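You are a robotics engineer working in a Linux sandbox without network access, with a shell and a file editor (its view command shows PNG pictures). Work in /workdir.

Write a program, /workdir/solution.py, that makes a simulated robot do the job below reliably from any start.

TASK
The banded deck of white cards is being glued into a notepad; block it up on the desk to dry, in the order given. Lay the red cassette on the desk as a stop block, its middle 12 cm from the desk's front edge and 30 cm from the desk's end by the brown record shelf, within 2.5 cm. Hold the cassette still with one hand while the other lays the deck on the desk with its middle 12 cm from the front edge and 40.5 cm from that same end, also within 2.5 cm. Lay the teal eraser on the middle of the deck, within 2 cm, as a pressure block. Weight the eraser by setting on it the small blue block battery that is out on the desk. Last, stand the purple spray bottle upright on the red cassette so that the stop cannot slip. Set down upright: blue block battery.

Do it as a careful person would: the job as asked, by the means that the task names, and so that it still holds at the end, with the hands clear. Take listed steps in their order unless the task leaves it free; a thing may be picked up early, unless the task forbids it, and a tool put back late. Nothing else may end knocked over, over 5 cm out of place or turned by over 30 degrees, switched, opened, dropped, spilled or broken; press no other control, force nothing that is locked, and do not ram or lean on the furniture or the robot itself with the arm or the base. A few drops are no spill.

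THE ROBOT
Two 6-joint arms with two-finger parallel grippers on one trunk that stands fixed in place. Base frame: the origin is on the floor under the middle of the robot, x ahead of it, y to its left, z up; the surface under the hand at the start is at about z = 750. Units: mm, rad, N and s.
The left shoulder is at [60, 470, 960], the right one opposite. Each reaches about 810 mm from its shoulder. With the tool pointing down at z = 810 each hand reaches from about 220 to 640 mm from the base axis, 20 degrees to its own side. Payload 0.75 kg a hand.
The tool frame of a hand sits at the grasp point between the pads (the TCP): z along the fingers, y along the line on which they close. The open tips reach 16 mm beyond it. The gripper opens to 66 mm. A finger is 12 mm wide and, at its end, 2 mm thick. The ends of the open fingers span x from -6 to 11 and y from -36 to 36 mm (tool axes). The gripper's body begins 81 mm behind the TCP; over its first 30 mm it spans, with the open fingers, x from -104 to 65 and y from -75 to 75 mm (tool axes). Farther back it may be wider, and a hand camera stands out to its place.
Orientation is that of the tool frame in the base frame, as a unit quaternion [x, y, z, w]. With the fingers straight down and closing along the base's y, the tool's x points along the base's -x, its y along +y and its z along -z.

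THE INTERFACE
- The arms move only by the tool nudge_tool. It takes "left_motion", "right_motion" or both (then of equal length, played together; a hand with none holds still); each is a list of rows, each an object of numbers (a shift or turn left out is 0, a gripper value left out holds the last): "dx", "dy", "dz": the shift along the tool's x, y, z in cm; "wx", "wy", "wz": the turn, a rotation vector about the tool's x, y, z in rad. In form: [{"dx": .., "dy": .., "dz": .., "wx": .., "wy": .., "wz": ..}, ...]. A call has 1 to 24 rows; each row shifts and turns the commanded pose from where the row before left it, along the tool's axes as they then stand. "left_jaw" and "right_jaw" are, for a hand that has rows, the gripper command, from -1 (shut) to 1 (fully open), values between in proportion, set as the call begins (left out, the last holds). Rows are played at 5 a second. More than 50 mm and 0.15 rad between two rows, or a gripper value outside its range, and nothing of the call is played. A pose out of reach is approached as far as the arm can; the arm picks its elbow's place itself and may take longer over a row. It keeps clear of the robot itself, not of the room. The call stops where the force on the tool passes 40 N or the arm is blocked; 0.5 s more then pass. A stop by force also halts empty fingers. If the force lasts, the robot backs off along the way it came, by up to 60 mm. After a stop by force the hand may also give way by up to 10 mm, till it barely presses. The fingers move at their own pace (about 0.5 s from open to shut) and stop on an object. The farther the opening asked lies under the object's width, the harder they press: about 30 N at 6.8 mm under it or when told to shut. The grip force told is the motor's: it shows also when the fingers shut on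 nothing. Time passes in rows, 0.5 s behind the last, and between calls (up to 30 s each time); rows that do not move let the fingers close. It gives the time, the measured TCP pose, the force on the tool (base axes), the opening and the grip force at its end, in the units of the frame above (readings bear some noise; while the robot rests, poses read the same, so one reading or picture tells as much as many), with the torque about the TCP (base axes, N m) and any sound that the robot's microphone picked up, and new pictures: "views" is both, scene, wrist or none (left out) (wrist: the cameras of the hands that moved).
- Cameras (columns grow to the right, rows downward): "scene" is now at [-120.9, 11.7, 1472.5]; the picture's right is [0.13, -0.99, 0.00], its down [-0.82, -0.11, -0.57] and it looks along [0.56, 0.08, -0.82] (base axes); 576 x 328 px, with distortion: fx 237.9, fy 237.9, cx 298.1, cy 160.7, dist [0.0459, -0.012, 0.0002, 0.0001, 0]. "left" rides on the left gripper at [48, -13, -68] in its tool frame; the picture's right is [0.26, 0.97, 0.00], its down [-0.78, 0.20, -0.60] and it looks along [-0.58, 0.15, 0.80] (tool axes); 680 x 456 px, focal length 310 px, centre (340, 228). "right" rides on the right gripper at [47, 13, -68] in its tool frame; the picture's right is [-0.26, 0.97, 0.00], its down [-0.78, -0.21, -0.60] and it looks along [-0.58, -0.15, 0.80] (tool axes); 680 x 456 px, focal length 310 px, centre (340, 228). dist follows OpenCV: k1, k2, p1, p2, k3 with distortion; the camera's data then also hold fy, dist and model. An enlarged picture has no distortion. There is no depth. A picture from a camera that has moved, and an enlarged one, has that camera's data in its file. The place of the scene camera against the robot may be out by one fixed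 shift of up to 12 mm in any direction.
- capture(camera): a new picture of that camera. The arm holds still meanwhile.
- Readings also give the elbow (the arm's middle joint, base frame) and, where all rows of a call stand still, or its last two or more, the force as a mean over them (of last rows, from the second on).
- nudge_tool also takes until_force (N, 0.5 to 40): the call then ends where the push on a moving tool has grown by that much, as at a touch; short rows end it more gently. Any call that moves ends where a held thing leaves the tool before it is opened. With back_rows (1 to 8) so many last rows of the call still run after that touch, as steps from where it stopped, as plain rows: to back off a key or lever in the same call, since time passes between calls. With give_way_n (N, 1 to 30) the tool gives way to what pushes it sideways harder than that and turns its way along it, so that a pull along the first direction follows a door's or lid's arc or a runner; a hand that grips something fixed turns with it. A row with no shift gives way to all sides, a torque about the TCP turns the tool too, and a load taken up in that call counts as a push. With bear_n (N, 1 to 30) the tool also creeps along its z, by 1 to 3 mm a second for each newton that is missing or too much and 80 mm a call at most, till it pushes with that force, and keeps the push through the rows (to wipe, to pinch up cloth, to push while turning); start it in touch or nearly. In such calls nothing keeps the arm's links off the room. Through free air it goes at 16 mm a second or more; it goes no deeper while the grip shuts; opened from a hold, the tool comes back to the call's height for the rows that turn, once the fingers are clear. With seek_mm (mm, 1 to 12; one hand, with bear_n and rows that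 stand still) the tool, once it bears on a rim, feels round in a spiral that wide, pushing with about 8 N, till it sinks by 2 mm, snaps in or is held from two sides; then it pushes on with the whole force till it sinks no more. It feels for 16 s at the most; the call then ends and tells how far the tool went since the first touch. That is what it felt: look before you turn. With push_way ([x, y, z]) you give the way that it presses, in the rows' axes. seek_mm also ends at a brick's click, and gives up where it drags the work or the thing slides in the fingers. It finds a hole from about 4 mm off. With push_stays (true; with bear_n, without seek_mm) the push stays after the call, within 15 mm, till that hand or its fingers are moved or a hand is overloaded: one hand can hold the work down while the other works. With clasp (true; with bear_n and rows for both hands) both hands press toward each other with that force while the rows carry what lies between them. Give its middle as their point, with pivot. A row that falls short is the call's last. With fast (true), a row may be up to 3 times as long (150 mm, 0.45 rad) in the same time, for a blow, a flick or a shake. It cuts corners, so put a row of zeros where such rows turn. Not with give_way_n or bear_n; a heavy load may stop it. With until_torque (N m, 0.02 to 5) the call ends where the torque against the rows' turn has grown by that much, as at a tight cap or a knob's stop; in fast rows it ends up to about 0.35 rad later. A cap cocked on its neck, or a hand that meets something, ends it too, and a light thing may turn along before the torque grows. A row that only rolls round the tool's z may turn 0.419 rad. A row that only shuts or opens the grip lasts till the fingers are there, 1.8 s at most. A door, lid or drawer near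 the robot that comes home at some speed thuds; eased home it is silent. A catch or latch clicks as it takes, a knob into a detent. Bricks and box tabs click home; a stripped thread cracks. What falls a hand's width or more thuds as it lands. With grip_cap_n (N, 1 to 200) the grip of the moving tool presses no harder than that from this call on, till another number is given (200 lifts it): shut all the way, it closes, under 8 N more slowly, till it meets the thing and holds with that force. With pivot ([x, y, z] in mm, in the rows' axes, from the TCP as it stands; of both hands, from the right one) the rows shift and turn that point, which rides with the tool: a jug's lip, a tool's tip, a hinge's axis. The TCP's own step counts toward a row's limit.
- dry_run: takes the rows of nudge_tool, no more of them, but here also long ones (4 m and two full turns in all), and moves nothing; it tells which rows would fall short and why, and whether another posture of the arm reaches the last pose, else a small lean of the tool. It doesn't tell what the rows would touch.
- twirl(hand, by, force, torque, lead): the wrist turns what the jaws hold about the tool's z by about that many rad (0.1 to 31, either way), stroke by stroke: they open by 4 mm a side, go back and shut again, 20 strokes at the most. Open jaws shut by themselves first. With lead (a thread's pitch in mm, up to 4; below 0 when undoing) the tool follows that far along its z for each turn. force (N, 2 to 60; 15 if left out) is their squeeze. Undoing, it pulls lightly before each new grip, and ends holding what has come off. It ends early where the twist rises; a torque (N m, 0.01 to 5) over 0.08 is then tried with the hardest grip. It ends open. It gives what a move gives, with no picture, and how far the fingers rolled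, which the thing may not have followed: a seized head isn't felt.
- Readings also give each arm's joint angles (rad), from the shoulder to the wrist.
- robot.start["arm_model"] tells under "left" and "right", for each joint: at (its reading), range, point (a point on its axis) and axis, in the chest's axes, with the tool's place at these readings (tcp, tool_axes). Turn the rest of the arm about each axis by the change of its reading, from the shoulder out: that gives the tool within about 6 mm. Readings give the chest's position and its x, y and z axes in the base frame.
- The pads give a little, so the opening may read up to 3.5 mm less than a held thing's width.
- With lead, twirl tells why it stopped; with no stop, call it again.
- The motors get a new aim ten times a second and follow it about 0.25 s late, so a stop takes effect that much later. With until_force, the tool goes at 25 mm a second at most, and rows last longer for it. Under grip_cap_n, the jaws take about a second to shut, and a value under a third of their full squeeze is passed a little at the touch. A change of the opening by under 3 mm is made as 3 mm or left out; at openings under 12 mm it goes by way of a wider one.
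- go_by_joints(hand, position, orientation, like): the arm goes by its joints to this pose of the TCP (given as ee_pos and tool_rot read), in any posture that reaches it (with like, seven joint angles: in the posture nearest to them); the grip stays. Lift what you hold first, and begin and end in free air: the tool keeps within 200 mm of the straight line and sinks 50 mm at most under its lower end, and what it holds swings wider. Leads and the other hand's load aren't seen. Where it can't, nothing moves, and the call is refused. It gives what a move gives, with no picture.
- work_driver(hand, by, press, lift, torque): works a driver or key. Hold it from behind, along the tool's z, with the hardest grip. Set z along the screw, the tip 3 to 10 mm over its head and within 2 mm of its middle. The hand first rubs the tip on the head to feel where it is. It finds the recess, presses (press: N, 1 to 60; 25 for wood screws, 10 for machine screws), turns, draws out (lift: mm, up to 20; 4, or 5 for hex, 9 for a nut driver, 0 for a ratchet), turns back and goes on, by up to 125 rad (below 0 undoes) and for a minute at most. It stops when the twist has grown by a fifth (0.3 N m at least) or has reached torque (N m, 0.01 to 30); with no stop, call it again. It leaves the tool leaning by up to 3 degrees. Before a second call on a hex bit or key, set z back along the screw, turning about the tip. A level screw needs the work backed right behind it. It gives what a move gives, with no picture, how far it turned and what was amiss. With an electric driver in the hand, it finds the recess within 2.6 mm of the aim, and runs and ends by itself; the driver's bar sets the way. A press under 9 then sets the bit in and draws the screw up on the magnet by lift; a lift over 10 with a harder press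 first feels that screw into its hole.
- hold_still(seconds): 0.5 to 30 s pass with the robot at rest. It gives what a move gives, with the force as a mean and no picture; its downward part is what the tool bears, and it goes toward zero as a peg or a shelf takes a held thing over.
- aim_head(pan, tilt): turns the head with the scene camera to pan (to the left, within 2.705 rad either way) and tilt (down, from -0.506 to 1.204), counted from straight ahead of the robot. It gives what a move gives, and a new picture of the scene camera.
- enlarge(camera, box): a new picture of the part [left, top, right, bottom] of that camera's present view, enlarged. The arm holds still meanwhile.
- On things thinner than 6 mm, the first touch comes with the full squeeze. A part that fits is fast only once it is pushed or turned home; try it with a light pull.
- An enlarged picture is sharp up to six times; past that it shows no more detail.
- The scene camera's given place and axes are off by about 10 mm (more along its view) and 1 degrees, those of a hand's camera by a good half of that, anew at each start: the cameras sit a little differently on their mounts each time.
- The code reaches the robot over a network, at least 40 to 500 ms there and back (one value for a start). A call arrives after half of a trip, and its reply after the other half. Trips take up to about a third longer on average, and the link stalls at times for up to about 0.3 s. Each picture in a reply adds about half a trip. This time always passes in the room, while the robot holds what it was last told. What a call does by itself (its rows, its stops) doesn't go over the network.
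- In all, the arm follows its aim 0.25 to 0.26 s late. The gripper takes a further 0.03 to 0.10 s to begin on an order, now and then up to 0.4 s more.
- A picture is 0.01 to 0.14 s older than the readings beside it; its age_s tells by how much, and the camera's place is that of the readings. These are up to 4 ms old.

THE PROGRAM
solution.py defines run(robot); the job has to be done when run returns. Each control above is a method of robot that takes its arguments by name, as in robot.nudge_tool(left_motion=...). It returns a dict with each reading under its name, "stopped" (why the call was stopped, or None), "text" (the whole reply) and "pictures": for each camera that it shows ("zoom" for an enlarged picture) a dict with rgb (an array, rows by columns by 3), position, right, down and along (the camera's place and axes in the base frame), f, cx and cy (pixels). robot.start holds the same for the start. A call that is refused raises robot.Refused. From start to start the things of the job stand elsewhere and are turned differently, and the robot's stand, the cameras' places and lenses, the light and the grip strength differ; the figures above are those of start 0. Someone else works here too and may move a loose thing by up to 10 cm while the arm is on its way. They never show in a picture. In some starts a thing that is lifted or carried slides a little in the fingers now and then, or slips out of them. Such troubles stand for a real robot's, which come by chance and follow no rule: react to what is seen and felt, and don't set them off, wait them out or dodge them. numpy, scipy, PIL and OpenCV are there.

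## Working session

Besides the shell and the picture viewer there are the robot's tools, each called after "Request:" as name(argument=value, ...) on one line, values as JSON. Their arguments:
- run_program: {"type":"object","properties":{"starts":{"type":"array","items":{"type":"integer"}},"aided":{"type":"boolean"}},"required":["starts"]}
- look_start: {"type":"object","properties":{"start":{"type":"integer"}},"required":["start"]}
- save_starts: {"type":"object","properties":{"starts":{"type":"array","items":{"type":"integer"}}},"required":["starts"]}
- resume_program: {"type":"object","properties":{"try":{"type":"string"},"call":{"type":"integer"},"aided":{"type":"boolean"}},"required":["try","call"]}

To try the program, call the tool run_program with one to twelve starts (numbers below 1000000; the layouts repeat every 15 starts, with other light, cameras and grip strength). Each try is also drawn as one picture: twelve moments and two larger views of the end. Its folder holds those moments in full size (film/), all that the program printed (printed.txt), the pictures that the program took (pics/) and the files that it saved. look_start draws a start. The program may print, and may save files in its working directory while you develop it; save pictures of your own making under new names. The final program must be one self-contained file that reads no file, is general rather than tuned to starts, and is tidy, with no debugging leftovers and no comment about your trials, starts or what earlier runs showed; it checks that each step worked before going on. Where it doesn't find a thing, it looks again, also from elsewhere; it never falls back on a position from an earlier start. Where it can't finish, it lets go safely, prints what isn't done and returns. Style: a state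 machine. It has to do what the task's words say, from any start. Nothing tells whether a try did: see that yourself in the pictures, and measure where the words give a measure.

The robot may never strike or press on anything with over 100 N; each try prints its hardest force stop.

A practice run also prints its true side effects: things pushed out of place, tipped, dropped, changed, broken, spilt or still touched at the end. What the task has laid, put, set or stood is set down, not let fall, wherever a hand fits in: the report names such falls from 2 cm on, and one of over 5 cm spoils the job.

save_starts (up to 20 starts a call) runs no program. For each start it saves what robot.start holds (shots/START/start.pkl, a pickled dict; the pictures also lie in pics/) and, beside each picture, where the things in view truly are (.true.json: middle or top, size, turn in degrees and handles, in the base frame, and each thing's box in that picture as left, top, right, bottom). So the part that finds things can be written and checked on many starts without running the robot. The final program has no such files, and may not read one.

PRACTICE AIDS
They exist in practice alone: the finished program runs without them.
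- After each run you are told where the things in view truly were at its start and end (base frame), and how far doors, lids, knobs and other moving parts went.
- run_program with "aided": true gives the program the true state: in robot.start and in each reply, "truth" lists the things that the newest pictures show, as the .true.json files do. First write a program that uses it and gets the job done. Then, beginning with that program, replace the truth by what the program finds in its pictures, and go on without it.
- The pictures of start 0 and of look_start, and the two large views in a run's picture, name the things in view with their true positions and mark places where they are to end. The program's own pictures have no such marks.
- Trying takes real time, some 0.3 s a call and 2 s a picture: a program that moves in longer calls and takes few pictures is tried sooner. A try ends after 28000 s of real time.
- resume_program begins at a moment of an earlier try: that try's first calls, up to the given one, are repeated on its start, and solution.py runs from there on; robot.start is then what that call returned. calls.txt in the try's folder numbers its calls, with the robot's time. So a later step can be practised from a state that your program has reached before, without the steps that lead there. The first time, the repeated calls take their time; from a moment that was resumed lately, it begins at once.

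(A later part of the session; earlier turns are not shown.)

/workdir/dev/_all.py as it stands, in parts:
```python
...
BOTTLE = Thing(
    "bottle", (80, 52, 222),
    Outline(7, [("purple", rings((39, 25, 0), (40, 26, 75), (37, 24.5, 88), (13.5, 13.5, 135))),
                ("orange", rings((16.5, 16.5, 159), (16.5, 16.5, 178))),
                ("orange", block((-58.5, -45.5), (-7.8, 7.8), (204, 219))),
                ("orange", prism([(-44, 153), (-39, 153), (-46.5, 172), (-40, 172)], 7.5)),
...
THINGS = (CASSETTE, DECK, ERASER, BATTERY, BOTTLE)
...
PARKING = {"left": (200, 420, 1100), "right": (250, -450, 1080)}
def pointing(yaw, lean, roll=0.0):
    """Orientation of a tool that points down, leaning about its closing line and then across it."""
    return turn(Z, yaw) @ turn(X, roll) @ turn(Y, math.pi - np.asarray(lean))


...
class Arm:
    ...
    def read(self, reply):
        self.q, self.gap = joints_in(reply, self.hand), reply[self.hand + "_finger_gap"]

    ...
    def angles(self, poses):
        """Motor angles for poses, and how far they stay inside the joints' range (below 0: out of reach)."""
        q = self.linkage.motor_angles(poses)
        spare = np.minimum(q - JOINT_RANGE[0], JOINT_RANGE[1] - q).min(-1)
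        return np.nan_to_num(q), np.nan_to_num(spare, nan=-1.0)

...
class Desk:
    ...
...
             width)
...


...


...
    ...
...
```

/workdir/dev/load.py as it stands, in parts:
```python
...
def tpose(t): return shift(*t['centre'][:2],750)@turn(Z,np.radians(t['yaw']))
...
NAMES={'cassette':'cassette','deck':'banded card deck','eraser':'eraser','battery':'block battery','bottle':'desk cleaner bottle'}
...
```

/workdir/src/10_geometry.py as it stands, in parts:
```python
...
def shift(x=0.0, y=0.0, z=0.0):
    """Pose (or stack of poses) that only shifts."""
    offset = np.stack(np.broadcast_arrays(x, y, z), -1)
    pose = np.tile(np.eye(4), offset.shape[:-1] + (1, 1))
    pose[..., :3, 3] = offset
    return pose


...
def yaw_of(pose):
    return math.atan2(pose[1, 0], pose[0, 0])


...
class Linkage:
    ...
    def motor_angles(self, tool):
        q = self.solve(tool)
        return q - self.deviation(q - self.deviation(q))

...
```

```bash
        aim, rows = self.q + self.lag, []
        for before, q in zip(np.vstack([self.q, wanted[1:-1]]), wanted[1:]):
            self.lag = np.clip(self.lag + 12 * (q - before), -JOINT_PLAY, JOINT_PLAY)
            rows += self.rows(aim, q + self.lag)
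            aim = q + self.lag
        rows += [{}] * rest
        for first in range(0, len(rows), 24):
            self.nudge(rows[first:first + 24])

    def rows(self, start, end):
        """Rows that take the commanded pose from one set of motor angles to another."""
        step = between(*self.linkage.frames([start, end])[2])
        if np.linalg.norm(step[:3]) > 48 or np.linalg.norm(step[3:]) > 0.145:
            return self.rows(start, (start + end) / 2) + self.rows((start + end) / 2, end)
        return [dict(zip(("dx", "dy", "dz", "wx", "wy", "wz"), (step * [0.1, 0.1, 0.1, 1, 1, 1]).tolist()))]

    def travel(self, goal, solids, margin=30.0):
        """Goes to a pose, round whatever is in the way."""
        path = self.route(self.pose, goal, solids, self.load, margin)
        if path is None:
            raise Setback(f"no free way for the {self.hand} hand")
        self.follow(path, 22 if self.load is None else 12)

    def glide(self, *stops, pace=8, rest=1):
        """Goes in straight lines through poses."""
        path, spare = self.angles(np.concatenate([sweep(a, b) for a, b in zip((self.pose, *stops), stops)]))
        if spare.min() < -0.15 or np.abs(np.diff(path, axis=0)).max() > 0.5:
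            raise Setback(f"out of reach for the {self.hand} hand")
        self.follow(path, pace, rest)

    def settle(self, goal, tolerance=0.9):
        """Goes to a pose and corrects what the soft joints leave."""
        for _ in range(3):
            self.glide(goal, rest=2)
            if np.linalg.norm(between(self.pose, goal)[:3]) < tolerance:
                break

    def press_down(self, force, rows, stay=False):
        """Creeps straight down till the hand bears on something with this force."""
        self.nudge([{}] * rows, bear_n=force, push_way=(-self.pose[Z, :3]).tolist(), push_stays=stay)

    def set_gap(self, gap):
        self.nudge([{}] * 3, **{self.hand + "_jaw": float(np.clip(2 * gap / OPENING - 1, -1, 1))})

    def look(self):
        picture = self.nudge([{}] * 2, views="wrist")["pictures"][self.hand]
        return View(picture, self.linkage, self.q, self.gap)


E
cat > src/50_desk.py <<'E'
# ---------------------------------------------------------------- what is known of the desk

PLATFORM = Solid.spanning((-400, 178), (-700, 700), (0, 835))  # the robot's own stand
FROM_FRONT = 120.0
FROM_END = {CASSETTE: 300.0, DECK: 405.0}
RESTS_ON = {ERASER: DECK, BATTERY: ERASER, BOTTLE: CASSETTE}
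ALLOWED = {CASSETTE: (14, 14), DECK: (14, 14), ERASER: (11, 11), BATTERY: (16, 7), BOTTLE: (18, 14)}  # along, across
SURE = 0.45  # fit from which a thing counts as found
TUMBLED = np.array([30, 30, 8, 0.15, 0.15, 1.0])


class Desk:
    """The desk's corner and the things' last seen poses."""

    def __init__(self):
        self.front, self.end, self.level = 200.0, 400.0, DESK_HEIGHT
        self.poses = {}

    def area(self):
        return (self.front, self.front + 430), (self.end - 800, self.end)

    def solids(self, but=()):
        """What to keep clear of, the desk top first: the stand, the gear at the back and the things of the job."""
        fixed = [Solid.spanning((0, 1500), (-1500, 1500), (0, self.level)), PLATFORM,
                 Solid.spanning((self.front + 400, 1500), (-1500, 1500), (0, self.level + 30)),
                 Solid.spanning((self.front + 500, 1500), (-1500, 1500), (0, self.level + 250))]
        return fixed + [solid for thing, pose in self.poses.items() if thing not in but for solid in thing.solids(pose)]

    def find_corner(self, views):
        """Finds the front edge and the left end, where the white top stops. Tells whether both are clear."""
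        views = [view.without([PLATFORM.corners().clip((0, -700, 700))] if view.gap is None else []) for view in views]
        x, y = np.meshgrid(np.arange(120.0, 640), np.arange(520.0, -300, -1), indexing="ij")
        white = colour_share(views, "white", np.dstack([x, y, np.full(x.shape, self.level)]))

        def rise(profile):
            wide, narrow = (np.convolve(profile, np.r_[np.ones(n), 0, -np.ones(n)] / n, "same") for n in (20, 3))
            near = 20 + wide[20:300].argmax()
            return near - 10 + narrow[near - 10:near + 10].argmax(), wide[near]

        row, front_step = rise(np.percentile(white[:, 260:], 60, axis=1))
        column, end_step = rise(np.percentile(white[row + 10:row + 300], 60, axis=0))
        self.front, self.end = x[row, 0], y[0, column]
        return min(front_step, end_step) > 0.4

    def find_level(self, views):
        """Takes the height of the top from the flat things that lie on it."""
        heights = []
        for thing in (CASSETTE, DECK):
            if thing in self.poses:
                pose = self.poses[thing]
                clear = [view for view in views if thing.outline.support(pose[None], [view], 4.0)[0][0] > 0.4]
                if len(clear) > 2:
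                    heights.append(thing.outline.fit(pose, clear, RESTING * [1, 1, 6, 1, 1, 1])[Z, 3])
        rise = np.mean(heights) - self.level if heights else 0.0
        self.level += rise
        self.poses = {thing: shift(z=rise) @ pose for thing, pose in self.poses.items()}

    def views_of(self, thing, views):
        """The views, less what the taller things hide."""
        def top(some):
            return max(solid.corners()[:, Z].max() for solid in some.solids(self.poses[some]))

        taller = [other for other in self.poses if thing in self.poses and top(other) > top(thing) + 5]
        return [view.without(s.corners() for other in taller for s in other.solids(self.poses[other])) for view in views]

    def search(self, thing, views, area=None):
        """Looks for a thing standing or lying on the desk, or on what it belongs on. Tells whether it is found."""
        area = area or self.area()
        tries = [(area, self.level, stance) for stance in (np.eye(4), *thing.stances)]
        if RESTS_ON.get(thing) in self.poses and thing in self.poses:
            x, y, z = self.goals(thing)[0][:3, 3]
            tries.append((((x - 30, x + 30), (y - 30, y + 30)), z, np.eye(4)))
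        found = [thing.find(self.views_of(thing, views), *args) for args in tries]
        pose, quality = max(found, key=lambda result: result[1] + 0.1 * result[0][Z, Z])
        if quality >= SURE:
            self.poses[thing] = pose
        return quality >= SURE

    def refit(self, thing, views, freedom=RESTING):
        """Measures a thing where it was last seen. Tells whether it is there."""
        views = self.views_of(thing, views)
        pose = thing.outline.fit(self.poses[thing], views, freedom)
        there = thing.outline.support(pose[None], views, 1.5)[0][0] >= SURE
        if there:
            self.poses[thing] = pose
        return there

    def watch(self, view, things):
        """Follows those of the things that the view should show and that are no longer where they were."""
        for thing in things:
            pose, views = self.poses[thing], self.views_of(thing, [view])
            support, shown = thing.outline.support(pose[None], views, 4.0)
            if shown[0] > 0.5 and support[0] < SURE:
                self.search(thing, [view], self.around(thing))

    def around(self, thing):
        return tuple((middle - 130, middle + 130) for middle in self.poses[thing][:2, 3])

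    def goals(self, thing):
        """The poses in which a thing may end."""
        if thing in RESTS_ON:
            base = RESTS_ON[thing]
            middle = upright(self.poses[base]) @ shift(z=base.size[Z])
        else:
            y = self.end - FROM_END[thing]
            if thing is DECK:
                y = np.clip(self.poses[CASSETTE][Y, 3] - 106, y - 12, y)
            middle = shift(self.front + FROM_FRONT, y, self.level) @ turn(Z, math.pi / 2)
        return np.array([middle, middle @ turn(Z, math.pi)])

    def in_place(self, thing):
        if thing not in self.poses or RESTS_ON.get(thing, CASSETTE) not in self.poses:
            return False
        off = np.linalg.solve(self.goals(thing)[0], self.poses[thing])
        return (np.abs(off[:3, 3]) < (*ALLOWED[thing], 6)).all() and off[Z, Z] > 0.99

    def in_the_way(self, thing):
        """The things that lie on a thing or where it is to go, the uppermost first."""
        lifted = thing.solids(shift(z=6) @ self.poses[thing])[0]
        place = thing.solids(shift(z=4) @ self.goals(thing)[0])[0]
        blocking = []
        for other, pose in self.poses.items():
            points = apply(pose, other.bulk())
            on_it = pose[Z, 3] > self.poses[thing][Z, 3] + 5 and lifted.distance(points * [1, 1, 0] + [
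                0, 0, lifted.pose[Z, 3]]).min() < -1
            beneath = points[:, Z].max() < place.pose[Z, 3] - place.half[Z]
            neighbour = {thing, other} == {CASSETTE, DECK} and self.in_place(other)
            if other is not thing and (on_it or not beneath and not neighbour and place.distance(points).min() < 12):
                blocking.append(other)
        return sorted(blocking, key=lambda other: -self.poses[other][Z, 3])

    def free_spots(self, thing):
        """Poses on the desk near a thing, clear of the others and of the places that the job needs."""
        spots = shift(*block(self.front + np.arange(60, 280, 20), self.end - np.arange(80, 660, 20), [self.level]).T)
        spots = spots @ turn(Z, yaw_of(self.poses[thing]))
        needed = [solid for flat in FROM_END for solid in flat.solids(self.goals(flat)[0])]
        room = clearance(apply(spots, thing.bulk()), 0.0, self.solids(but=[thing])[1:] + needed)
        cost = np.linalg.norm(spots[:, :2, 3] - self.poses[thing][:2, 3], axis=1) + 2000 * crowding(room, 55)
        return spots[np.argsort(cost)[:12:2]]


E
cat > src/60_job.py <<'E'
# ---------------------------------------------------------------- handling

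LEANS = np.radians(np.arange(-50, 51, 10))
CARRY_HEIGHT = 20.0
LOOK_BACK = shift(35, 0, -85)  # from a grasp to where the hand's camera sees the whole thing


@dataclass
class Plan:
    """Which hand takes a thing, how, and where it puts it."""
    arm: Arm
    grip: np.ndarray  # the tool's pose in the thing's frame
    width: float
    choice: int  # among the goals

    @property
    def opening(self):
        return min(self.width + 32, OPENING)


def grips_of(thing, leans=LEANS):
    """Poses of the tool in a thing's frame, with the width that the fingers close on."""
    return [(shift(z=thing.grip_height) @ pointing(side * math.pi / 2 + half, lean) @ shift(*-TIP) @ shift(z=thing.bite),
             width)
            for side, width in enumerate(thing.grip_widths) for half in (0, math.pi) for lean in leans]


def hover_of(thing):
    """From a grasp to where the fingertips are clear of the thing."""
    return shift(z=-(thing.size[Z] - thing.grip_height + thing.bite + 22))


class Handler:
    """Looks, picks up and sets down, with either hand."""

    def __init__(self, robot):
        self.robot = robot
        self.arms = [Arm(robot, hand) for hand in HANDS]
        self.head, self.scene = Head(), robot.start["pictures"]["scene"]
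        self.desk = Desk()
        self.random = np.random.default_rng(0)
        self.holder = None

    def other(self, arm):
        return self.arms[arm is self.arms[0]]

    def solids(self, arm, but=()):
        but = (*but, arm.load.thing) if arm.load else but
        return self.desk.solids(but) + self.other(arm).solids()

    def park(self, arm):
        goal = shift(*PARKING[arm.hand]) @ pointing(-arm.linkage.side * 0.5, 0.0)
        if np.linalg.norm(arm.pose[:3, 3] - goal[:3, 3]) > 60:
            arm.travel(goal, self.solids(arm), 45)

    # -- looking

    def overview(self, points=None):
        """An enlarged picture from the head that takes in the points, or else the whole work area."""
        if points is None:
            points = np.r_[block((200, 700), (-400, 400), [DESK_HEIGHT]), [(560, 250, DESK_HEIGHT + 230)]]
        local = apply(np.linalg.inv(camera_pose_in(self.scene)), points)
        pixels = local[:, :2] / local[:, 2:] * self.scene["f"] + (self.scene["cx"], self.scene["cy"])
        size = np.array(self.scene["rgb"].shape[1::-1])
        half = size / 2 * np.clip((np.ptp(pixels, axis=0) / size).max(), 0.17, 0.9)
        middle = np.clip((pixels.min(0) + pixels.max(0)) / 2, half, size - half)
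        box = np.r_[middle - half, middle + half].round().astype(int).tolist()
        picture = self.robot.enlarge(camera="scene", box=box)["pictures"]["zoom"]
        return View(picture, self.head, camera_pose_in(picture))

    def unmasked_by_arms(self, view):
        return view.without(solid.corners() for arm in self.arms for solid in arm.solids())

    def watch(self):
        """Checks from the head whether anything has been moved."""
        held = [arm.load.thing for arm in self.arms if arm.load]
        self.desk.watch(self.unmasked_by_arms(self.overview()), [t for t in self.desk.poses if t not in held])

    def look_at(self, arm, target, distances, unlike=(), margin=40):
        """Takes a picture of a spot from a free place, in a posture unlike the given ones or else a near one."""
        count = 600
        tools = pointing(*(self.random.uniform(-limit, limit, count) for limit in (math.pi, 0.7, 0.45)))
        cameras = tools @ arm.linkage.mount()
        tools[:, :3, 3] = target - cameras[:, :3, 3] - cameras[:, :3, Z] * self.random.uniform(*distances, (count, 1))
        q, spare = arm.angles(tools)
        solids = self.solids(arm)
        good = (spare > 0.1) & (cameras[:, Z, Z] < -0.62) & (clearance(*arm.balls(q, arm.gap), solids) > margin)
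        differences = np.array([np.linalg.norm((q - before) * [3, 3, 3, 1, 2, 0.7], axis=1) for before in (arm.q, *unlike)])
        merit = np.minimum(differences.min(0), 2.5) - 0.1 * differences[0] if len(unlike) else -differences[0]
        for index in [i for i in np.argsort(-merit) if good[i]][:5]:
            path = arm.route(arm.pose, tools[index], solids, margin=margin)
            if path is not None:
                arm.follow(path, 22)
                return [arm.look()]
        return []

    def seek(self, thing):
        """Finds a thing that is not where it was: from the head, then with the hands' cameras from several places."""
        free = [arm for arm in self.arms if arm is not self.holder]
        for arm in free:
            self.park(arm)
        if self.desk.search(thing, [self.unmasked_by_arms(self.overview())]):
            return
        for arm in free:
            views = []
            for x, y in ((120, 280), (250, 120), (250, 280)):
                target = (self.desk.front + x, self.desk.end - 360 + arm.linkage.side * (y - 100), self.desk.level)
                views += self.look_at(arm, target, (260, 400), [view.reading for view in views])
            self.park(arm)
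            if views and self.desk.search(thing, views):
                return
        raise Setback(f"the {thing.name} is not to be seen")

    def measure(self, thing, views, freedom=RESTING):
        """Measures a thing from close by. Tells whether it was seen."""
        return self.desk.refit(thing, views, freedom) or self.desk.search(thing, views, self.desk.around(thing))

    # -- planning

    def lifts(self, start, goal):
        """The raised poses between which a thing is carried."""
        height = max(self.desk.level + CARRY_HEIGHT, start[Z, 3] + 10, goal[Z, 3] + 10)
        return [shift(z=height - pose[Z, 3]) @ pose for pose in (start, goal)]

    def grasp_cost(self, arm, thing, pose, grips, gaps):
        """How awkward each grip is with the thing in this pose; infinite where it cannot be had."""
        tools = pose @ grips
        q, spare = arm.angles(np.array([tools, tools @ hover_of(thing), tools @ LOOK_BACK]))
        solids = self.solids(arm, but=[thing])
        below = [solid for solid in solids if solid.corners()[:, Z].max() < pose[Z, 3] + 14]
        beside = [solid for solid in solids if not any(solid is low for low in below)]
        room = np.minimum(clearance(*arm.balls(q, gaps), beside), clearance(*arm.balls(q, gaps), below) + 12)
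        room = np.minimum(room, clearance(*arm.balls(q), thing.solids(pose)) + 5)
        tips = apply(tools, block([TIP[X]], (-gaps / 2 - 2, gaps / 2 + 2), [TIP[Z] - 3]))
        room = np.minimum(room, clearance(tips, 0.0, [s for s in below if s.corners()[:, Z].max() > pose[Z, 3] + 4]) * 2)
        cost = 3 * (1 + tools[:, Z, Z]) + 4 * crowding(room, 35).max(0) + crowding(spare, 0.35).max(0)
        return np.where((spare.min(0) > 0) & (room.min(0) > 4), cost, np.inf)

    def plan(self, thing, goals, arms):
        """The least awkward way to take a thing to one of the goals."""
        pose, options = self.desk.poses[thing], []
        leans = LEANS if pose[Z, Z] > 0.9 else np.radians(np.arange(-70, 71, 10))
        for arm, width in itertools.product(arms, thing.grip_widths):
            grips = np.array([grip for grip, own in grips_of(thing, leans) if own == width])
            plans = [Plan(arm, grip, width, 0) for grip in grips]
            pick = self.grasp_cost(arm, thing, pose, grips, plans[0].opening) + 0.5 * (width != thing.grip_widths[0])
            for choice, goal in enumerate(goals):
                costs = pick + self.grasp_cost(arm, thing, goal, grips, plans[0].opening)
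                costs += 0.1 * abs(yaw_of(goal @ np.linalg.inv(pose)))
                options += [(cost, Plan(arm, grip, width, choice)) for cost, grip in zip(costs, grips) if cost < np.inf]
        for _, plan in sorted(options, key=lambda option: option[0])[:25]:
            start, goal = (lifted @ plan.grip for lifted in self.lifts(pose, goals[plan.choice]))
            load = Load(thing, np.linalg.inv(plan.grip))
            if plan.arm.route(start, goal, self.solids(plan.arm, but=[thing]), load) is not None:
                return plan
        raise Setback(f"no way to move the {thing.name}")

    # -- picking up and setting down

    def approach(self, thing, goals, arms):
        """Brings a hand over a thing, following it if it is moved meanwhile. Returns the plan."""
        for _ in range(5):
            for arm in arms:
                if len(arms) > 1 and arm.pose[Z, 3] < 1000:
                    self.park(arm)
            plan, before = self.plan(thing, goals(), arms), self.desk.poses[thing]
            arm = plan.arm
            if self.other(arm) is not self.holder:
                self.park(self.other(arm))
            arm.set_gap(OPENING)
            arm.travel(before @ plan.grip @ LOOK_BACK, self.solids(arm))
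            self.watch()
            views = [arm.look()]
            if not self.measure(thing, views):
                self.seek(thing)
            if self.has_moved(thing, before):
                continue
            arm.glide(self.desk.poses[thing] @ plan.grip @ hover_of(thing), pace=12)
            views.append(arm.look())
            if self.desk.refit(thing, views[1:]) and self.desk.refit(thing, views) and not self.has_moved(thing, before):
                return plan
            self.back_off(arm)
            self.watch()
        raise Setback(f"the {thing.name} does not stay in sight")

    def has_moved(self, thing, before):
        step = between(before, self.desk.poses[thing])
        return np.linalg.norm(step[:3]) > 18 or np.linalg.norm(step[3:]) > 0.3

    def pick_up(self, thing, plan):
        arm, pose = plan.arm, self.desk.poses[thing]
        grasp = pose @ plan.grip
        if plan.opening < OPENING:
            arm.set_gap(plan.opening)
        if OPENING - plan.width < 5:
            self.tilt_in(arm, grasp)
        else:
            arm.settle(grasp @ hover_of(thing) @ shift(z=16))
            arm.settle(grasp, 1.5)
        arm.set_gap(0)
        if not -5 < arm.gap - plan.width < 2.5:
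            raise Setback(f"missed the {thing.name}")
        within = np.linalg.solve(arm.pose, pose)
        within[Y, 3] = np.linalg.inv(plan.grip)[Y, 3]
        within[:3, :3] = plan.grip[:3, :3].T
        arm.load = Load(thing, within)

    @staticmethod
    def tilt_in(arm, grasp):
        """Gets round a thing almost as wide as the opening: one finger goes down beside it and nudges it along
        while the other swings down."""
        pivot = TIP + [0, OPENING / 2, 0]

        def tilted(outward, angle):
            return grasp @ shift(y=outward) @ shift(*pivot) @ turn(X, angle) @ shift(*-pivot)

        arm.settle(tilted(5, 0.21) @ shift(z=-12))
        arm.settle(tilted(5, 0.21), 1.2)
        arm.glide(tilted(-3.5, 0.21), pace=3)
        arm.glide(tilted(-6, 0.0), pace=6, rest=2)

    def check_load(self, arm, plan):
        """Sees that the thing is still held, and how. Returns the view, less the thing."""
        view, load = arm.look(), arm.load
        if arm.gap < plan.width - 6:
            arm.load = None
            raise Setback(f"the {load.thing.name} slipped out")
        outline = load.thing.outline
        pose = outline.fit(arm.pose @ load.within, [view], GRIPPED, arm.pose @ shift(*TIP))
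        if outline.support(pose[None], [view], 1.0)[0][0] > 0.3:
            load.within = np.linalg.solve(arm.pose, pose)
        return view.without(solid.corners() for solid in load.thing.solids(arm.pose @ load.within))

    def carry(self, thing, plan, goals):
        """Lifts the thing in the hand and takes it, low, to just over its goal."""
        arm = plan.arm
        start, _ = self.lifts(arm.pose @ arm.load.within, goals()[plan.choice])
        arm.glide(start @ np.linalg.inv(arm.load.within), pace=5)
        del self.desk.poses[thing]
        self.check_load(arm, plan)
        base = RESTS_ON.get(thing, CASSETTE if thing is DECK else None)
        for _ in range(3):
            goal = goals()[plan.choice]
            arm.travel(self.lifts(start @ shift(z=-10), goal)[1] @ np.linalg.inv(arm.load.within), self.solids(arm))
            view = self.check_load(arm, plan)
            if base is not None and not self.desk.refit(base, [view]):
                self.watch()
            if np.linalg.norm(goals()[plan.choice][:3, 3] - goal[:3, 3]) < 12:
                return
        raise Setback(f"the place for the {thing.name} keeps changing")

    def set_down(self, plan, goal):
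        """Lowers the thing till it rests, lets go and draws the fingers out."""
        arm, load = plan.arm, plan.arm.load
        tool = goal @ np.linalg.inv(load.within)
        arm.settle(shift(z=7) @ tool)
        arm.glide(shift(z=1) @ tool, pace=3)
        arm.press_down(2, 4)
        self.desk.poses[load.thing] = upright(shift(z=goal[Z, 3] - (arm.pose @ load.within)[Z, 3]) @ arm.pose @ load.within)
        arm.load = None
        arm.set_gap(plan.opening)
        arm.glide(arm.pose @ hover_of(load.thing), pace=5)

    def back_off(self, arm):
        """Draws an empty hand back from where it is, as far as the arm allows."""
        for goal in (arm.pose @ shift(z=-50), shift(z=50) @ arm.pose, arm.pose @ shift(z=-25)):
            if arm.angles(goal)[1] > -0.1:
                return arm.glide(goal, pace=12)

    def move(self, thing, goals, arms):
        """Takes a thing to one of the poses that goals() gives, and looks at where it came to rest."""
        plan = self.approach(thing, goals, arms)
        arm = plan.arm
        self.pick_up(thing, plan)
        self.carry(thing, plan, goals)
        self.set_down(plan, goals()[plan.choice])
        arm.set_gap(OPENING)
        views = [arm.look()]
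        arm.glide(self.desk.poses[thing] @ plan.grip @ LOOK_BACK, pace=12)
        views.append(arm.look())
        if not self.measure(thing, views, RESTING * [1, 1, 3, 1, 1, 1]):
            self.seek(thing)

    # -- holding

    def hold(self, arm, thing, keep_free):
        """Presses two fingertips on a flat thing, with the hand clear of the given solids."""
        spread = 30.0
        places = [shift(x, 8, thing.size[Z]) @ pointing(yaw, lean) @ shift(*-TIP)
                  for x in (-24, 0, 24) for yaw in np.arange(12) * math.pi / 6 for lean in LEANS[1:-1]]
        for _ in range(3):
            before = self.desk.poses[thing]
            tools = before @ np.array(places)
            q, spare = arm.angles(np.array([tools, tools @ shift(z=-30), tools @ LOOK_BACK]))
            room = clearance(*arm.balls(q, spread), self.solids(arm, but=[thing])[1:])
            apart = clearance(*arm.balls(q[0], spread), keep_free)
            cost = 2 * (1 + tools[:, Z, Z]) + 5 * crowding(room, 40).max(0) + 5 * crowding(apart, 60)
            cost += crowding(spare, 0.35).max(0) + np.where((spare.min(0) > 0) & (room.min(0) > 8), 0, np.inf)
            if cost.min() == np.inf:
                break
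            place = places[cost.argmin()]
            arm.travel(before @ place @ LOOK_BACK, self.solids(arm))
            if not self.measure(thing, [arm.look()]):
                self.seek(thing)
            if not self.has_moved(thing, before):
                tool = self.desk.poses[thing] @ place
                self.holder = arm
                arm.set_gap(spread)
                arm.glide(tool @ shift(z=-30), shift(z=10) @ tool, pace=12)
                arm.settle(shift(z=2) @ tool, 2.0)
                arm.press_down(5, 8, stay=True)
                if abs(arm.pose[Z, 3] - tool[Z, 3]) < 4.5:
                    return
                break
        raise Setback(f"could not hold the {thing.name}")

    def release_hold(self):
        arm, self.holder = self.holder, None
        if arm is not None:
            arm.glide(shift(z=14) @ arm.pose, shift(z=14) @ arm.pose @ shift(z=-50), pace=6)
            arm.set_gap(OPENING)

    def let_go(self):
        """Empties both hands, setting down what they hold, and draws them back."""
        for arm in self.arms:
            if arm is not self.holder and arm.pose[Z, 3] < 1030:
                arm.look()
                if arm.load and arm.gap > 8:
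                    arm.press_down(2, 16)
                if arm.load:
                    self.desk.poses[arm.load.thing] = upright(arm.pose @ arm.load.within)
                arm.load = None
                arm.set_gap(OPENING)
                self.back_off(arm)
        self.release_hold()


# ---------------------------------------------------------------- the job


class State(Enum):
    SURVEY = auto()
    LAY_CASSETTE = auto()
    LAY_DECK = auto()
    LAY_ERASER = auto()
    SET_BATTERY = auto()
    STAND_BOTTLE = auto()
    INSPECT = auto()
    RECOVER = auto()
    DONE = auto()
    GIVE_UP = auto()


STEPS = {State.LAY_CASSETTE: CASSETTE, State.LAY_DECK: DECK, State.LAY_ERASER: ERASER,
         State.SET_BATTERY: BATTERY, State.STAND_BOTTLE: BOTTLE}


class Job(Handler):
    """The state machine: each state does its step and names the next state."""

    PATIENCE = 10  # setbacks that are put up with

    def __init__(self, robot):
        super().__init__(robot)
        self.surveyed = False
        self.setbacks = []

    def run(self):
        state = State.SURVEY
        actions = {State.SURVEY: self.survey, State.LAY_DECK: self.lay_deck,
                   State.INSPECT: self.inspect, State.RECOVER: self.recover}
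        while state not in (State.DONE, State.GIVE_UP):
            try:
                state = actions[state]() if state in actions else self.lay(STEPS[state], self.arms)
            except (Setback, self.robot.Refused) as setback:
                print(f"{state.name}: {setback}")
                self.setbacks.append(setback)
                state = State.RECOVER if len(self.setbacks) <= self.PATIENCE else State.GIVE_UP
        if state is State.GIVE_UP:
            self.give_up()
        else:
            print("done")

    def next_step(self):
        return next((state for state, thing in STEPS.items() if not self.desk.in_place(thing)), State.INSPECT)

    def survey(self):
        """Calibrates the arms and cameras on what lies about, and finds the desk's corner and the things."""
        desk = self.desk
        desk.poses = {}
        unknown = [Solid.spanning((300, 700), (-400, 400), (0, 985))]
        for arm in self.arms:
            arm.set_gap(OPENING)
            arm.travel(shift(*PARKING[arm.hand]) @ pointing(-arm.linkage.side * 0.5, 0.0), self.solids(arm) + unknown)
        self.scene = self.robot.aim_head(pan=0.0, tilt=0.93)["pictures"]["scene"]
        views = [self.overview()]
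        desk.front = 270.0
        for thing in THINGS:
            desk.search(thing, views, ((200, 700), (-400, 400)))
        if BOTTLE not in desk.poses:
            raise Setback("the bottle is not to be seen")
        for arm in self.arms:
            side, own = arm.linkage.side, []
            targets = [(560, 60 * side, 330), (400, 150 * side, 300), (270, 230 * side, 260), (540, -60, 240),
                       (360, 0, 200), (560, 0, 200), (300, 100 * side, 190), (420, 250 * side, 300)]
            for x, y, distance in targets:
                own += self.look_at(arm, (x, y, desk.level), (distance * 0.8, distance * 1.2),
                                    [arm.q] + [view.reading for view in own], margin=60)
            self.park(arm)
            views += own
        views.append(self.overview())
        agreeing = calibrate(views)
        if min(agreeing.values()) < 20 or not desk.find_corner(views):
            raise Setback("the survey is not clear")
        desk.poses = {}
        for thing in THINGS:
            desk.search(thing, views[-1:]) or desk.search(thing, views)
        desk.find_level(views)
        desk.find_corner(views)
        self.surveyed = True
        return self.next_step()

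    def make_room(self, thing):
        for needed in (thing, RESTS_ON.get(thing, CASSETTE)):
            if needed not in self.desk.poses:
                self.seek(needed)
        for other in self.desk.in_the_way(thing):
            spots = self.desk.free_spots(other)
            self.move(other, lambda: spots, self.arms)

    def lay(self, thing, arms):
        """Puts a thing in its place and checks that it is there."""
        if self.holder is None:
            self.make_room(thing)
        self.move(thing, lambda: self.desk.goals(thing), arms)
        if not self.desk.in_place(thing):
            raise Setback(f"the {thing.name} is not in its place")
        return self.next_step()

    def lay_deck(self):
        """Lays the deck with the right hand while the left one holds the cassette still."""
        left, right = self.arms
        self.make_room(DECK)
        self.park(right)
        columns = [Solid.spanning((-45, 45), (-80, 80), (0, 260), upright(pose))
                   for pose in (self.desk.poses[DECK], self.desk.goals(DECK)[0])]
        self.hold(left, CASSETTE, columns)
        self.lay(DECK, [right])
        self.release_hold()
        self.park(left)
        return self.next_step()

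    def inspect(self):
        """With the hands clear, checks that everything is still in its place."""
        for arm in self.arms:
            self.park(arm)
        self.watch()
        state = self.next_step()
        return State.DONE if state is State.INSPECT else state

    def recover(self):
        """Lets go, gets the hands out of the way and looks at the desk anew."""
        self.let_go()
        if not self.surveyed:
            return State.SURVEY
        self.watch()
        for arm in self.arms:
            self.park(arm)
        self.watch()
        return self.next_step()

    def give_up(self):
        try:
            self.let_go()
            for arm in self.arms:
                self.park(arm)
        except (Setback, self.robot.Refused) as setback:
            print(f"could not draw back: {setback}")
        print("not in place:", ", ".join(thing.name for thing in THINGS if not self.desk.in_place(thing)))


def run(robot):
    Job(robot).run()
E
cat > dev/rec.py <<'E'


# ======== development recorder
import pickle, time, traceback, sys
np.set_printoptions(suppress=True, linewidth=220)
_LOG = open('dbg.txt', 'w'); _TRUTH = {}; _T = [0.0]; _VIEWS = []; _CALLS = [0]
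_NAMES = {'cassette':'cassette','banded card deck':'deck','eraser':'eraser','block battery':'battery','desk cleaner bottle':'bottle'}
def _log(*a): print('%6.1f #%d' % (_T[0], _CALLS[0]), *a, file=_LOG, flush=True)
def _p(P): return '(%.1f %.1f %.1f y%.1f t%.1f)' % (*P[:3, 3], np.degrees(yaw_of(P)), np.degrees(np.arccos(min(1, abs(P[2, 2])))))
def _d(a, b): return (between(a, b) * [1, 1, 1, 57.3, 57.3, 57.3]).round(1)
def _true(thing):
    t = _TRUTH.get(thing.name)
    if not t: return ''
    c = np.array(t['centre'], float); y = np.radians(t['yaw'])
    if thing is BOTTLE: c[:2] += 9.5 * np.array([np.cos(y), np.sin(y)])
    return 'true(%.1f %.1f %.0f y%.0f t%.0f)' % (c[0], c[1], t['foot_top_z'][0], t['yaw'], t['tilt'])
class _Robot:
    def __init__(s, r): s.r = r; s.start = r.start; s.Refused = r.Refused
    def __getattr__(s, name):
        def call(**kw):
            out = getattr(s.r, name)(**kw); _CALLS[0] += 1
            _T[0] = out.get('t', _T[0])
            for t in out.get('truth', []) or []:
                if t['name'] in _NAMES and 'centre' in t and (t['name'] != 'cassette' or t['centre'][0] < _FRONT[0] + 370 and t['size'][1] < 65):
                    _TRUTH[_NAMES[t['name']]] = t
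                if t['name'] == 'desk front': _FRONT[:] = [t['top'][0] - 150, t['top'][1] + 1050]
            if out.get('stopped'): _log('STOPPED', out['stopped'])
            if 'Sound' in out['text'] or 'sound' in out['text']: _log('SOUND', [l for l in out['text'].split('\n') if 'ound' in l])
            _LAST[0] = out
            return out
        return call
_FRONT = [195, 0]; _LAST = [None]
def _wrap(cls, name, after=None, before=None):
    f = cls.__dict__[name]; static = isinstance(f, staticmethod); f = f.__func__ if static else f
    def g(*a, **k):
        if before: before(*a, **k)
        out = f(*a, **k)
        if after: after(out, *a, **k)
        return out
    setattr(cls, name, staticmethod(g) if static else g)
def _force(s): return _LAST[0].get(s.hand + '_ft_force')
_wrap(Arm, 'glide', lambda o, s, *st, **k: _log('  glide', s.hand, _p(st[-1]), 'err', (s.pose[:3, 3] - st[-1][:3, 3]).round(1), _d(st[-1], s.pose)[3:], 'dq', ((s.q - s.linkage.motor_angles(st[-1])) * 1000).round(0), 'F', _force(s), 'gap', s.gap))
_wrap(Arm, 'travel', lambda o, s, g, *a, **k: _log('  travel', s.hand, _p(g), 'err', (s.pose[:3, 3] - g[:3, 3]).round(1), 'q', s.q.round(2), 'gap', s.gap))
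_wrap(Arm, 'press_down', lambda o, s, *a, **k: _log('  pressed', s.hand, _p(s.pose), 'F', _force(s), 'gap', s.gap))
_wrap(Arm, 'set_gap', lambda o, s, g: _log('  gap', s.hand, g, s.gap, _p(s.pose)))
def _keep(v, tag):
    v.index = len(_VIEWS)
    _VIEWS.append(dict(rgb=cv2.imencode('.png', v.rgb)[1], f=v.focal, c=v.centre, who=tag, reading=v.reading, gap=v.gap, t=_T[0], truth=dict(_TRUTH)))
    _log('  view', v.index, tag)
_wrap(Arm, 'look', lambda v, s: _keep(v, s.hand))
_wrap(Handler, 'overview', lambda v, s, *a: _keep(v, 'zoom'))
def _fitlog(what):
    def after(o, s, thing, views, *a):
        P = s.poses.get(thing)
        sup = thing.outline.support(P[None], s.views_of(thing, views), 1.5) if P is not None else ([0], [0])
        _log(what, thing.name, [v.index for v in views], bool(o), _p(P) if P is not None else None, _true(thing), 'sup %.2f shown %.2f' % (sup[0][0], sup[1][0]))
        if P is not None: _FITS.append((what, thing.name, [v.index for v in views], P, bool(o)))
    return after
_FITS = []
_wrap(Desk, 'refit', _fitlog('refit')); _wrap(Desk, 'search', _fitlog('search'))
_wrap(Thing, 'find', lambda o, s, v, *a: _log('    find', s.name, _p(o[0]), '%.2f' % o[1]))
_wrap(Desk, 'find_corner', lambda o, s, v: _log('corner', o, s.front, s.end, '%.1f' % s.level, 'true', _FRONT))
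_wrap(Handler, 'plan', lambda o, s, thing, goals, arms: _log('PLAN', thing.name, o.arm.hand, _p(s.desk.poses[thing] @ o.grip), '->', _p(goals[o.choice] @ o.grip), o.width))
def _loadlog(o, s, arm, plan):
    P = arm.pose @ arm.load.within; th = arm.load.thing
    _log('load', th.name, _d(np.linalg.inv(plan.grip), arm.load.within), _p(P), _true(th), 'gap', arm.gap)
    _FITS.append(('load', th.name, [o.index], P, True))
_wrap(Handler, 'check_load', _loadlog)
for _n in ('seek', 'hold', 'release_hold', 'let_go', 'pick_up', 'set_down'):
    _wrap(Handler, _n, before=(lambda n: lambda s, *a, **k: _log(n.upper(), *[x.name for x in a if isinstance(x, Thing)]))(_n))
_wrap(Job, 'recover', before=lambda s: _log('RECOVER after', s.setbacks[-1]))
_cal = calibrate
def calibrate(views):
    t = time.process_time(); o = _cal(views)
    _log('calibrated', len(views), list(o.values()), '%.1fs' % (time.process_time() - t))
    for m in o: _log('   ', np.where(m.ERROR_SPREAD < 1, m.error * 57.3, m.error).round(1))
    return o
def run(robot):
    job = Job(_Robot(robot))
    try: job.run()
    except Exception:
        _log(traceback.format_exc()); print(traceback.format_exc()[-900:])
    for th in THINGS: _log('END', th.name, _p(job.desk.poses[th]) if th in job.desk.poses else None, _true(th))
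    start = {k: v for k, v in robot.start.items()}
    pickle.dump(dict(views=_VIEWS, fits=_FITS, start=start, errors=dict(left=job.arms[0].linkage.error, right=job.arms[1].linkage.error, zoom=job.head.error), desk=(job.desk.front, job.desk.end, job.desk.level)), open('log.pkl', 'wb'))
    print('t', _T[0], 'calls', _CALLS[0], 'views', len(_VIEWS), 'cpu %.0f' % time.process_time())
E
cat > dev/build.sh <<'E'
#!/bin/bash
cd /workdir
python3 - "$1" <<'P'
import glob,sys
s='\n\n\n'.join(open(f).read().strip('\n') for f in sorted(glob.glob('src/*.py')))+'\n'
if sys.argv[1]=='dev': s+=open('dev/rec.py').read()
compile(s,'solution.py','exec'); open('solution.py','w').write(s); print(len(s.split('\n')),'lines')
P
E
chmod +x dev/build.sh; dev/build.sh dev
cat > dev/tplan.py <<'E'
# offline check of the planners on all layouts
exec(open('/workdir/dev/load.py').read())
import json
class R: pass
rng=np.random.default_rng(int(sys.argv[2]) if len(sys.argv)>2 else 0); jig=int(sys.argv[1])
for s in range(15):
    r=R(); r.start=pickle.load(open(f'/workdir/shots/{s}/start.pkl','rb'))
    th=[t for g in glob.glob(f'/workdir/shots/{s}/**/*.true.json',recursive=True) for t in json.load(open(g))['things']]
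    J=Job(r); D=J.desk
    d=[t for t in th if t['name']=='desk front']; m=[t for t in th if t['name']=='card reader']
    D.front,D.end=(d[0]['top'][0]-150,d[0]['top'][1]+1050) if d else (m[0]['centre'][0]-390,m[0]['centre'][1]+450)
    for t in THINGS:
        c=sorted([x for x in th if x['name']==NAMES[t.name]],key=lambda x:x['centre'][0])[0]; D.poses[t]=tpose(c)@shift(9.5 if t is BOTTLE else 0)
    moved=''
    if jig:
        t=THINGS[rng.integers(5)]
        while True:
            a=rng.uniform(0,6.28); P=shift(*(rng.uniform(50,100)*np.array([np.cos(a),np.sin(a)])))@D.poses[t]@turn(Z,rng.uniform(-.5,.5))
            pts=apply(P,t.bulk())
            if clearance(pts,0.,D.solids([t])[1:])>15 and pts[:,0].min()>D.front+5 and pts[:,1].max()<D.end-5 and pts[:,0].max()<D.front+345: break
        D.poses[t]=P; moved=t.name
    def park(a): a.q=a.linkage.motor_angles(shift(*PARKING[a.hand])@pointing(-a.linkage.side*.5,0.))
    out=[]; t0=time.time()
    def do(t,goals,arms):
        try:
            p=J.plan(t,goals,arms); a=p.arm; T=D.poses[t]@p.grip
            c=[J.grasp_cost(a,t,P,p.grip[None],p.opening)[0] for P in (D.poses[t],goals[p.choice])]
            ok=a.route(a.pose,T@LOOK_BACK,J.solids(a)) is not None
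            out.append('%s:%s %d° %.1f/%.1f%s'%(t.name[:4],a.hand[0],round(np.degrees(np.arccos(-T[2,2]))),*c,'' if ok else ' NOROUTE')); D.poses[t]=goals[p.choice]
        except Setback as e: out.append('FAIL '+t.name); D.poses[t]=goals[0]
    for t in THINGS:
        for a in J.arms: park(a)
        for o in D.in_the_way(t): out.append('aside'); do(o,D.free_spots(o),J.arms)
        if t is DECK:
            class Stop(Exception): pass
            L=J.arms[0]
            def tr(goal,sol,margin=30):
                T=goal@np.linalg.inv(LOOK_BACK); out.append('hold %d°%s'%(round(np.degrees(np.arccos(-T[2,2]))),'' if L.route(L.pose,goal,sol) is not None else ' NOROUTE')); L.q=L.linkage.motor_angles(T); L.gap=30; raise Stop
            L.travel=tr
            try: J.lay_deck()
            except Stop: pass
            except Setback: out.append('FAIL hold')
            del L.travel
        do(t,D.goals(t),J.arms[1:] if t is DECK else J.arms); J.arms[0].gap=66
    print(s,moved,' | '.join(out),'%.0fs'%(time.time()-t0))
E
python3 dev/tplan.py 0
```

```text
1574 lines
0  cass:r 20° 2.7/0.6 | hold 30° | deck:r 10° 1.0/0.5 | eras:r 0° 0.3/0.3 | batt:r 20° 0.3/0.2 | bott:l 0° 0.0/0.0 1s
1  cass:l 0° 0.4/0.4 | hold 20° | deck:r 20° 0.5/0.6 | eras:r 20° 0.9/0.6 | batt:l 40° 1.6/0.7 | bott:l 20° 0.2/0.2 0s
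2  cass:l 20° 2.6/2.6 | hold 30° | deck:r 0° 0.4/0.4 | eras:r 0° 0.3/0.3 | batt:r 20° 0.3/0.2 | bott:l 30° 0.5/0.4 1s
3  cass:l 0° 0.4/0.4 | hold 20° | deck:r 0° 0.4/0.4 | eras:r 0° 0.4/0.3 | batt:l 20° 0.3/0.6 | bott:l 10° 0.0/0.0 0s
4  cass:l 20° 0.6/1.4 | hold 20° | deck:r 10° 0.5/0.5 | eras:r 10° 0.4/0.4 | batt:l 10° 0.8/0.1 | bott:l 0° 0.0/0.0 1s
5  cass:l 20° 1.5/0.9 | hold 40° | deck:r 10° 0.4/0.5 | eras:r 10° 0.5/0.4 | batt:l 20° 0.8/0.2 | bott:l 0° 0.0/0.0 1s
6  cass:l 10° 0.4/0.4 | hold 20° | deck:r 0° 0.4/0.4 | eras:r 0° 0.3/0.3 | batt:r 20° 0.3/0.2 | bott:l 10° 0.0/0.0 0s
7  cass:l 10° 0.5/0.8 | hold 20° | deck:r 20° 0.5/0.6 | eras:r 20° 0.8/0.6 | batt:l 30° 0.9/0.5 | FAIL bottle 1s
8  cass:l 10° 0.5/0.6 | hold 30° | deck:r 0° 0.4/0.4 | eras:r 0° 0.3/0.3 | batt:r 20° 0.3/0.2 | bott:l 10° 0.0/0.5 1s
9  cass:l 10° 0.4/0.5 | hold 20° | deck:r 0° 0.4/0.4 | eras:r 0° 0.3/0.3 | batt:r 10° 0.2/0.0 | bott:l 20° 0.2/0.2 1s
10  cass:l 10° 0.4/0.5 | hold 20° | deck:r 0° 0.4/0.6 | eras:r 10° 0.6/0.4 | batt:r 30° 0.6/0.4 | bott:l 10° 0.0/0.3 1s
11  cass:l 10° 0.4/0.5 | hold 20° | deck:r 0° 0.4/0.4 | eras:r 0° 0.3/0.3 | batt:r 30° 0.9/0.4 | bott:l 20° 0.2/0.2 0s
12  cass:l 0° 0.4/0.7 | hold 40° | deck:r 0° 0.4/0.4 | eras:r 0° 0.3/0.3 | batt:r 40° 1.9/0.7 | bott:l 40° 1.1/0.7 0s
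13  cass:l 20° 0.7/1.7 | hold 20° | deck:r 0° 2.3/0.4 | eras:r 0° 0.3/0.3 | batt:l 10° 0.1/0.2 | bott:l 0° 0.0/0.0 1s
14  cass:l 0° 0.4/0.4 | hold 20° | deck:r 0° 0.4/0.4 | eras:r 0° 0.4/0.3 | batt:r 20° 0.5/0.2 | bott:l 0° 0.0/0.0 0s
```

```bash
cd /workdir && wc -l src/* dev/rec.py; cat > /tmp/a.py <<'E'
exec(open('/workdir/dev/load.py').read())
import json
class R: pass
s=7
r=R(); r.start=pickle.load(open(f'/workdir/shots/{s}/start.pkl','rb'))
th=[t for g in glob.glob(f'/workdir/shots/{s}/**/*.true.json',recursive=True) for t in json.load(open(g))['things']]
J=Job(r); D=J.desk; D.front,D.end=295,400
for t in THINGS:
    c=sorted([x for x in th if x['name']==NAMES[t.name]],key=lambda x:x['centre'][0])[0]; D.poses[t]=tpose(c)@shift(9.5 if t is BOTTLE else 0)
for t in THINGS[:4]: D.poses[t]=D.goals(t)[0]
for a in J.arms: a.q=a.linkage.motor_angles(shift(*PARKING[a.hand])@pointing(-a.linkage.side*.5,0.))
P=D.poses[BOTTLE]; print(P[:3,3],np.degrees(yaw_of(P)))
G=np.array([g for g,w in grips_of(BOTTLE)]); a=J.arms[0]
print(J.grasp_cost(a,BOTTLE,P,G,56).round(1))
for X_ in (np.eye(4),hover_of(BOTTLE),LOOK_BACK): print(a.angles(P@G@X_)[1].round(2))
for g in D.goals(BOTTLE): print(J.grasp_cost(a,BOTTLE,g,G,56).round(1))
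E
python3 /tmp/a.py
```

```text
   22 src/00_head.py
  200 src/10_geometry.py
  231 src/20_view.py
  229 src/30_things.py
  179 src/40_arm.py
  141 src/50_desk.py
  483 src/60_job.py
   86 dev/rec.py
 1571 total
[562.22246881 221.91510482 750.        ] -107.0
[inf inf inf inf inf inf inf inf inf inf inf inf inf inf inf inf inf inf inf inf inf inf]
[-1.   -1.   -1.   -0.31 -0.13 -0.03  0.05  0.12  0.18  0.23  0.26  0.27  0.23  0.19  0.13  0.07 -0.01 -0.11 -0.26 -1.   -1.   -1.  ]
[-1.   -1.   -1.   -1.   -1.   -1.   -1.   -0.16 -0.04  0.05  0.11  0.12  0.06 -0.02 -0.14 -1.   -1.   -1.   -1.   -1.   -1.   -1.  ]
[-1.   -1.   -1.   -1.   -1.   -1.   -1.   -1.   -0.24 -0.1  -0.02 -0.12 -0.3  -1.   -1.   -1.   -1.   -1.   -1.   -1.   -1.   -1.  ]
[1.1 0.7 0.4 0.2 0.3 inf inf inf inf inf inf inf inf inf inf inf 0.2 0.  0.2 0.4 0.7 1.1]
[inf inf inf inf inf 0.2 0.  0.4 1.1 1.7 1.9 1.2 0.7 0.4 0.2 0.3 inf inf inf inf inf inf]
```

Request:
run_program(starts=[3], aided=true)

```text
start 3: the program ran to its end; ended at 977 s after 654 calls; force stops 0; side effects: none; picture: runs/006_start3/film.png
truly, at the start (base frame, mm): cassette middle [332.0, 147.0, 755.0], turned -90.0 degrees; desk front top [395.0, -700.0, 750.0], turned -90.0 degrees; banded card deck middle [304.0, -210.0, 755.0], turned -90.0 degrees; eraser middle [474.0, -163.0, 756.0], turned -90.0 degrees; block battery middle [478.0, 57.0, 774.0], turned 88.0 degrees; desk cleaner bottle middle [433.0, 228.0, 862.0], turned -49.0 degrees; desk cleaner bottle trigger middle [413.0, 251.0, 930.0], turned to -0.0 degrees (shut 0.0, open 20.0); card reader middle [635.0, -100.0, 763.0], turned -90.0 degrees; memory card middle [606.0, -9.0, 751.0], turned -80.0 degrees; usb dock middle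 [650.0, -220.0, 764.0], turned -90.0 degrees; usb stick middle [605.0, -334.0, 754.0], turned -20.0 degrees; reader cord middle [683.0, -167.0, 754.0]; memory card middle [616.0, 38.0, 751.0], turned -105.0 degrees; usb stick middle [647.0, -320.0, 754.0], turned -12.0 degrees; usb stick middle [678.0, -355.0, 754.0], turned 10.0 degrees; microphone receiver middle [619.0, -430.0, 754.0], turned -5.0 degrees
truly, at the end (base frame, mm): cassette middle [370.0, 47.0, 755.0], turned -90.0 degrees; desk front top [395.0, -700.0, 750.0], turned -90.0 degrees; banded card deck middle [370.0, -59.0, 755.0], turned -89.0 degrees; eraser middle [370.0, -59.0, 767.0], turned -88.0 degrees; block battery middle [370.0, -58.0, 797.0], turned 91.0 degrees; desk cleaner bottle middle [433.0, 228.0, 862.0], turned -49.0 degrees; desk cleaner bottle trigger middle [413.0, 251.0, 930.0], turned to -0.0 degrees (shut 0.0, open 20.0)
truly, parts that move: desk cleaner bottle trigger turns from 0 (shut) to 20 (open) degrees: -0 at the start, -0 to -0 on the way, -0 at the end; tape rewind key slides from 0 (shut) to 2 (open) mm: -0 at the start, -0 to -0 on the way, -0 at the end; tape play key slides from 0 (shut) to 2 (open) mm: -0 at the start, -0 to -0 on the way, -0 at the end; top drawer unit drawer slides from 0 (shut) to 455 (open) mm: 0 at the start, 0 to 0 on the way, 0 at the end; tape forward key slides from 0 (shut) to 2 (open) mm: -0 at the start, -0 to -0 on the way, -0 at the end; pitch wheel turns from -40 (shut) to 40 (open) degrees: -0 at the start, -0 to -0 on the way, -0 at the end; modulation wheel turns from 0 (shut) to 80 (open) degrees: -0 at the start, -0 to -0 on the way, -0 at the end; tape eject key slides from 0 (shut) to 2 (open) mm: -0 at the start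, -0 to -0 on the way, -0 at the end
STAND_BOTTLE: the bottle does not stay in sight
STAND_BOTTLE: the bottle does not stay in sight
STAND_BOTTLE: the bottle does not stay in sight
STAND_BOTTLE: the bottle does not stay in sight
STAND_BOTTLE: the bottle does not stay in sight
STAND_BOTTLE: the bottle does not stay in sight
STAND_BOTTLE: the bottle does not stay in sight
STAND_BOTTLE: the bottle does not stay in sight
STAND_BOTTLE: the bottle does not stay in sight
STAND_BOTTLE: the bottle does not stay in sight
STAND_BOTTLE: the bottle does not stay in sight
not in place: bottle
t 976.9 calls 654 views 289 cpu 37
```

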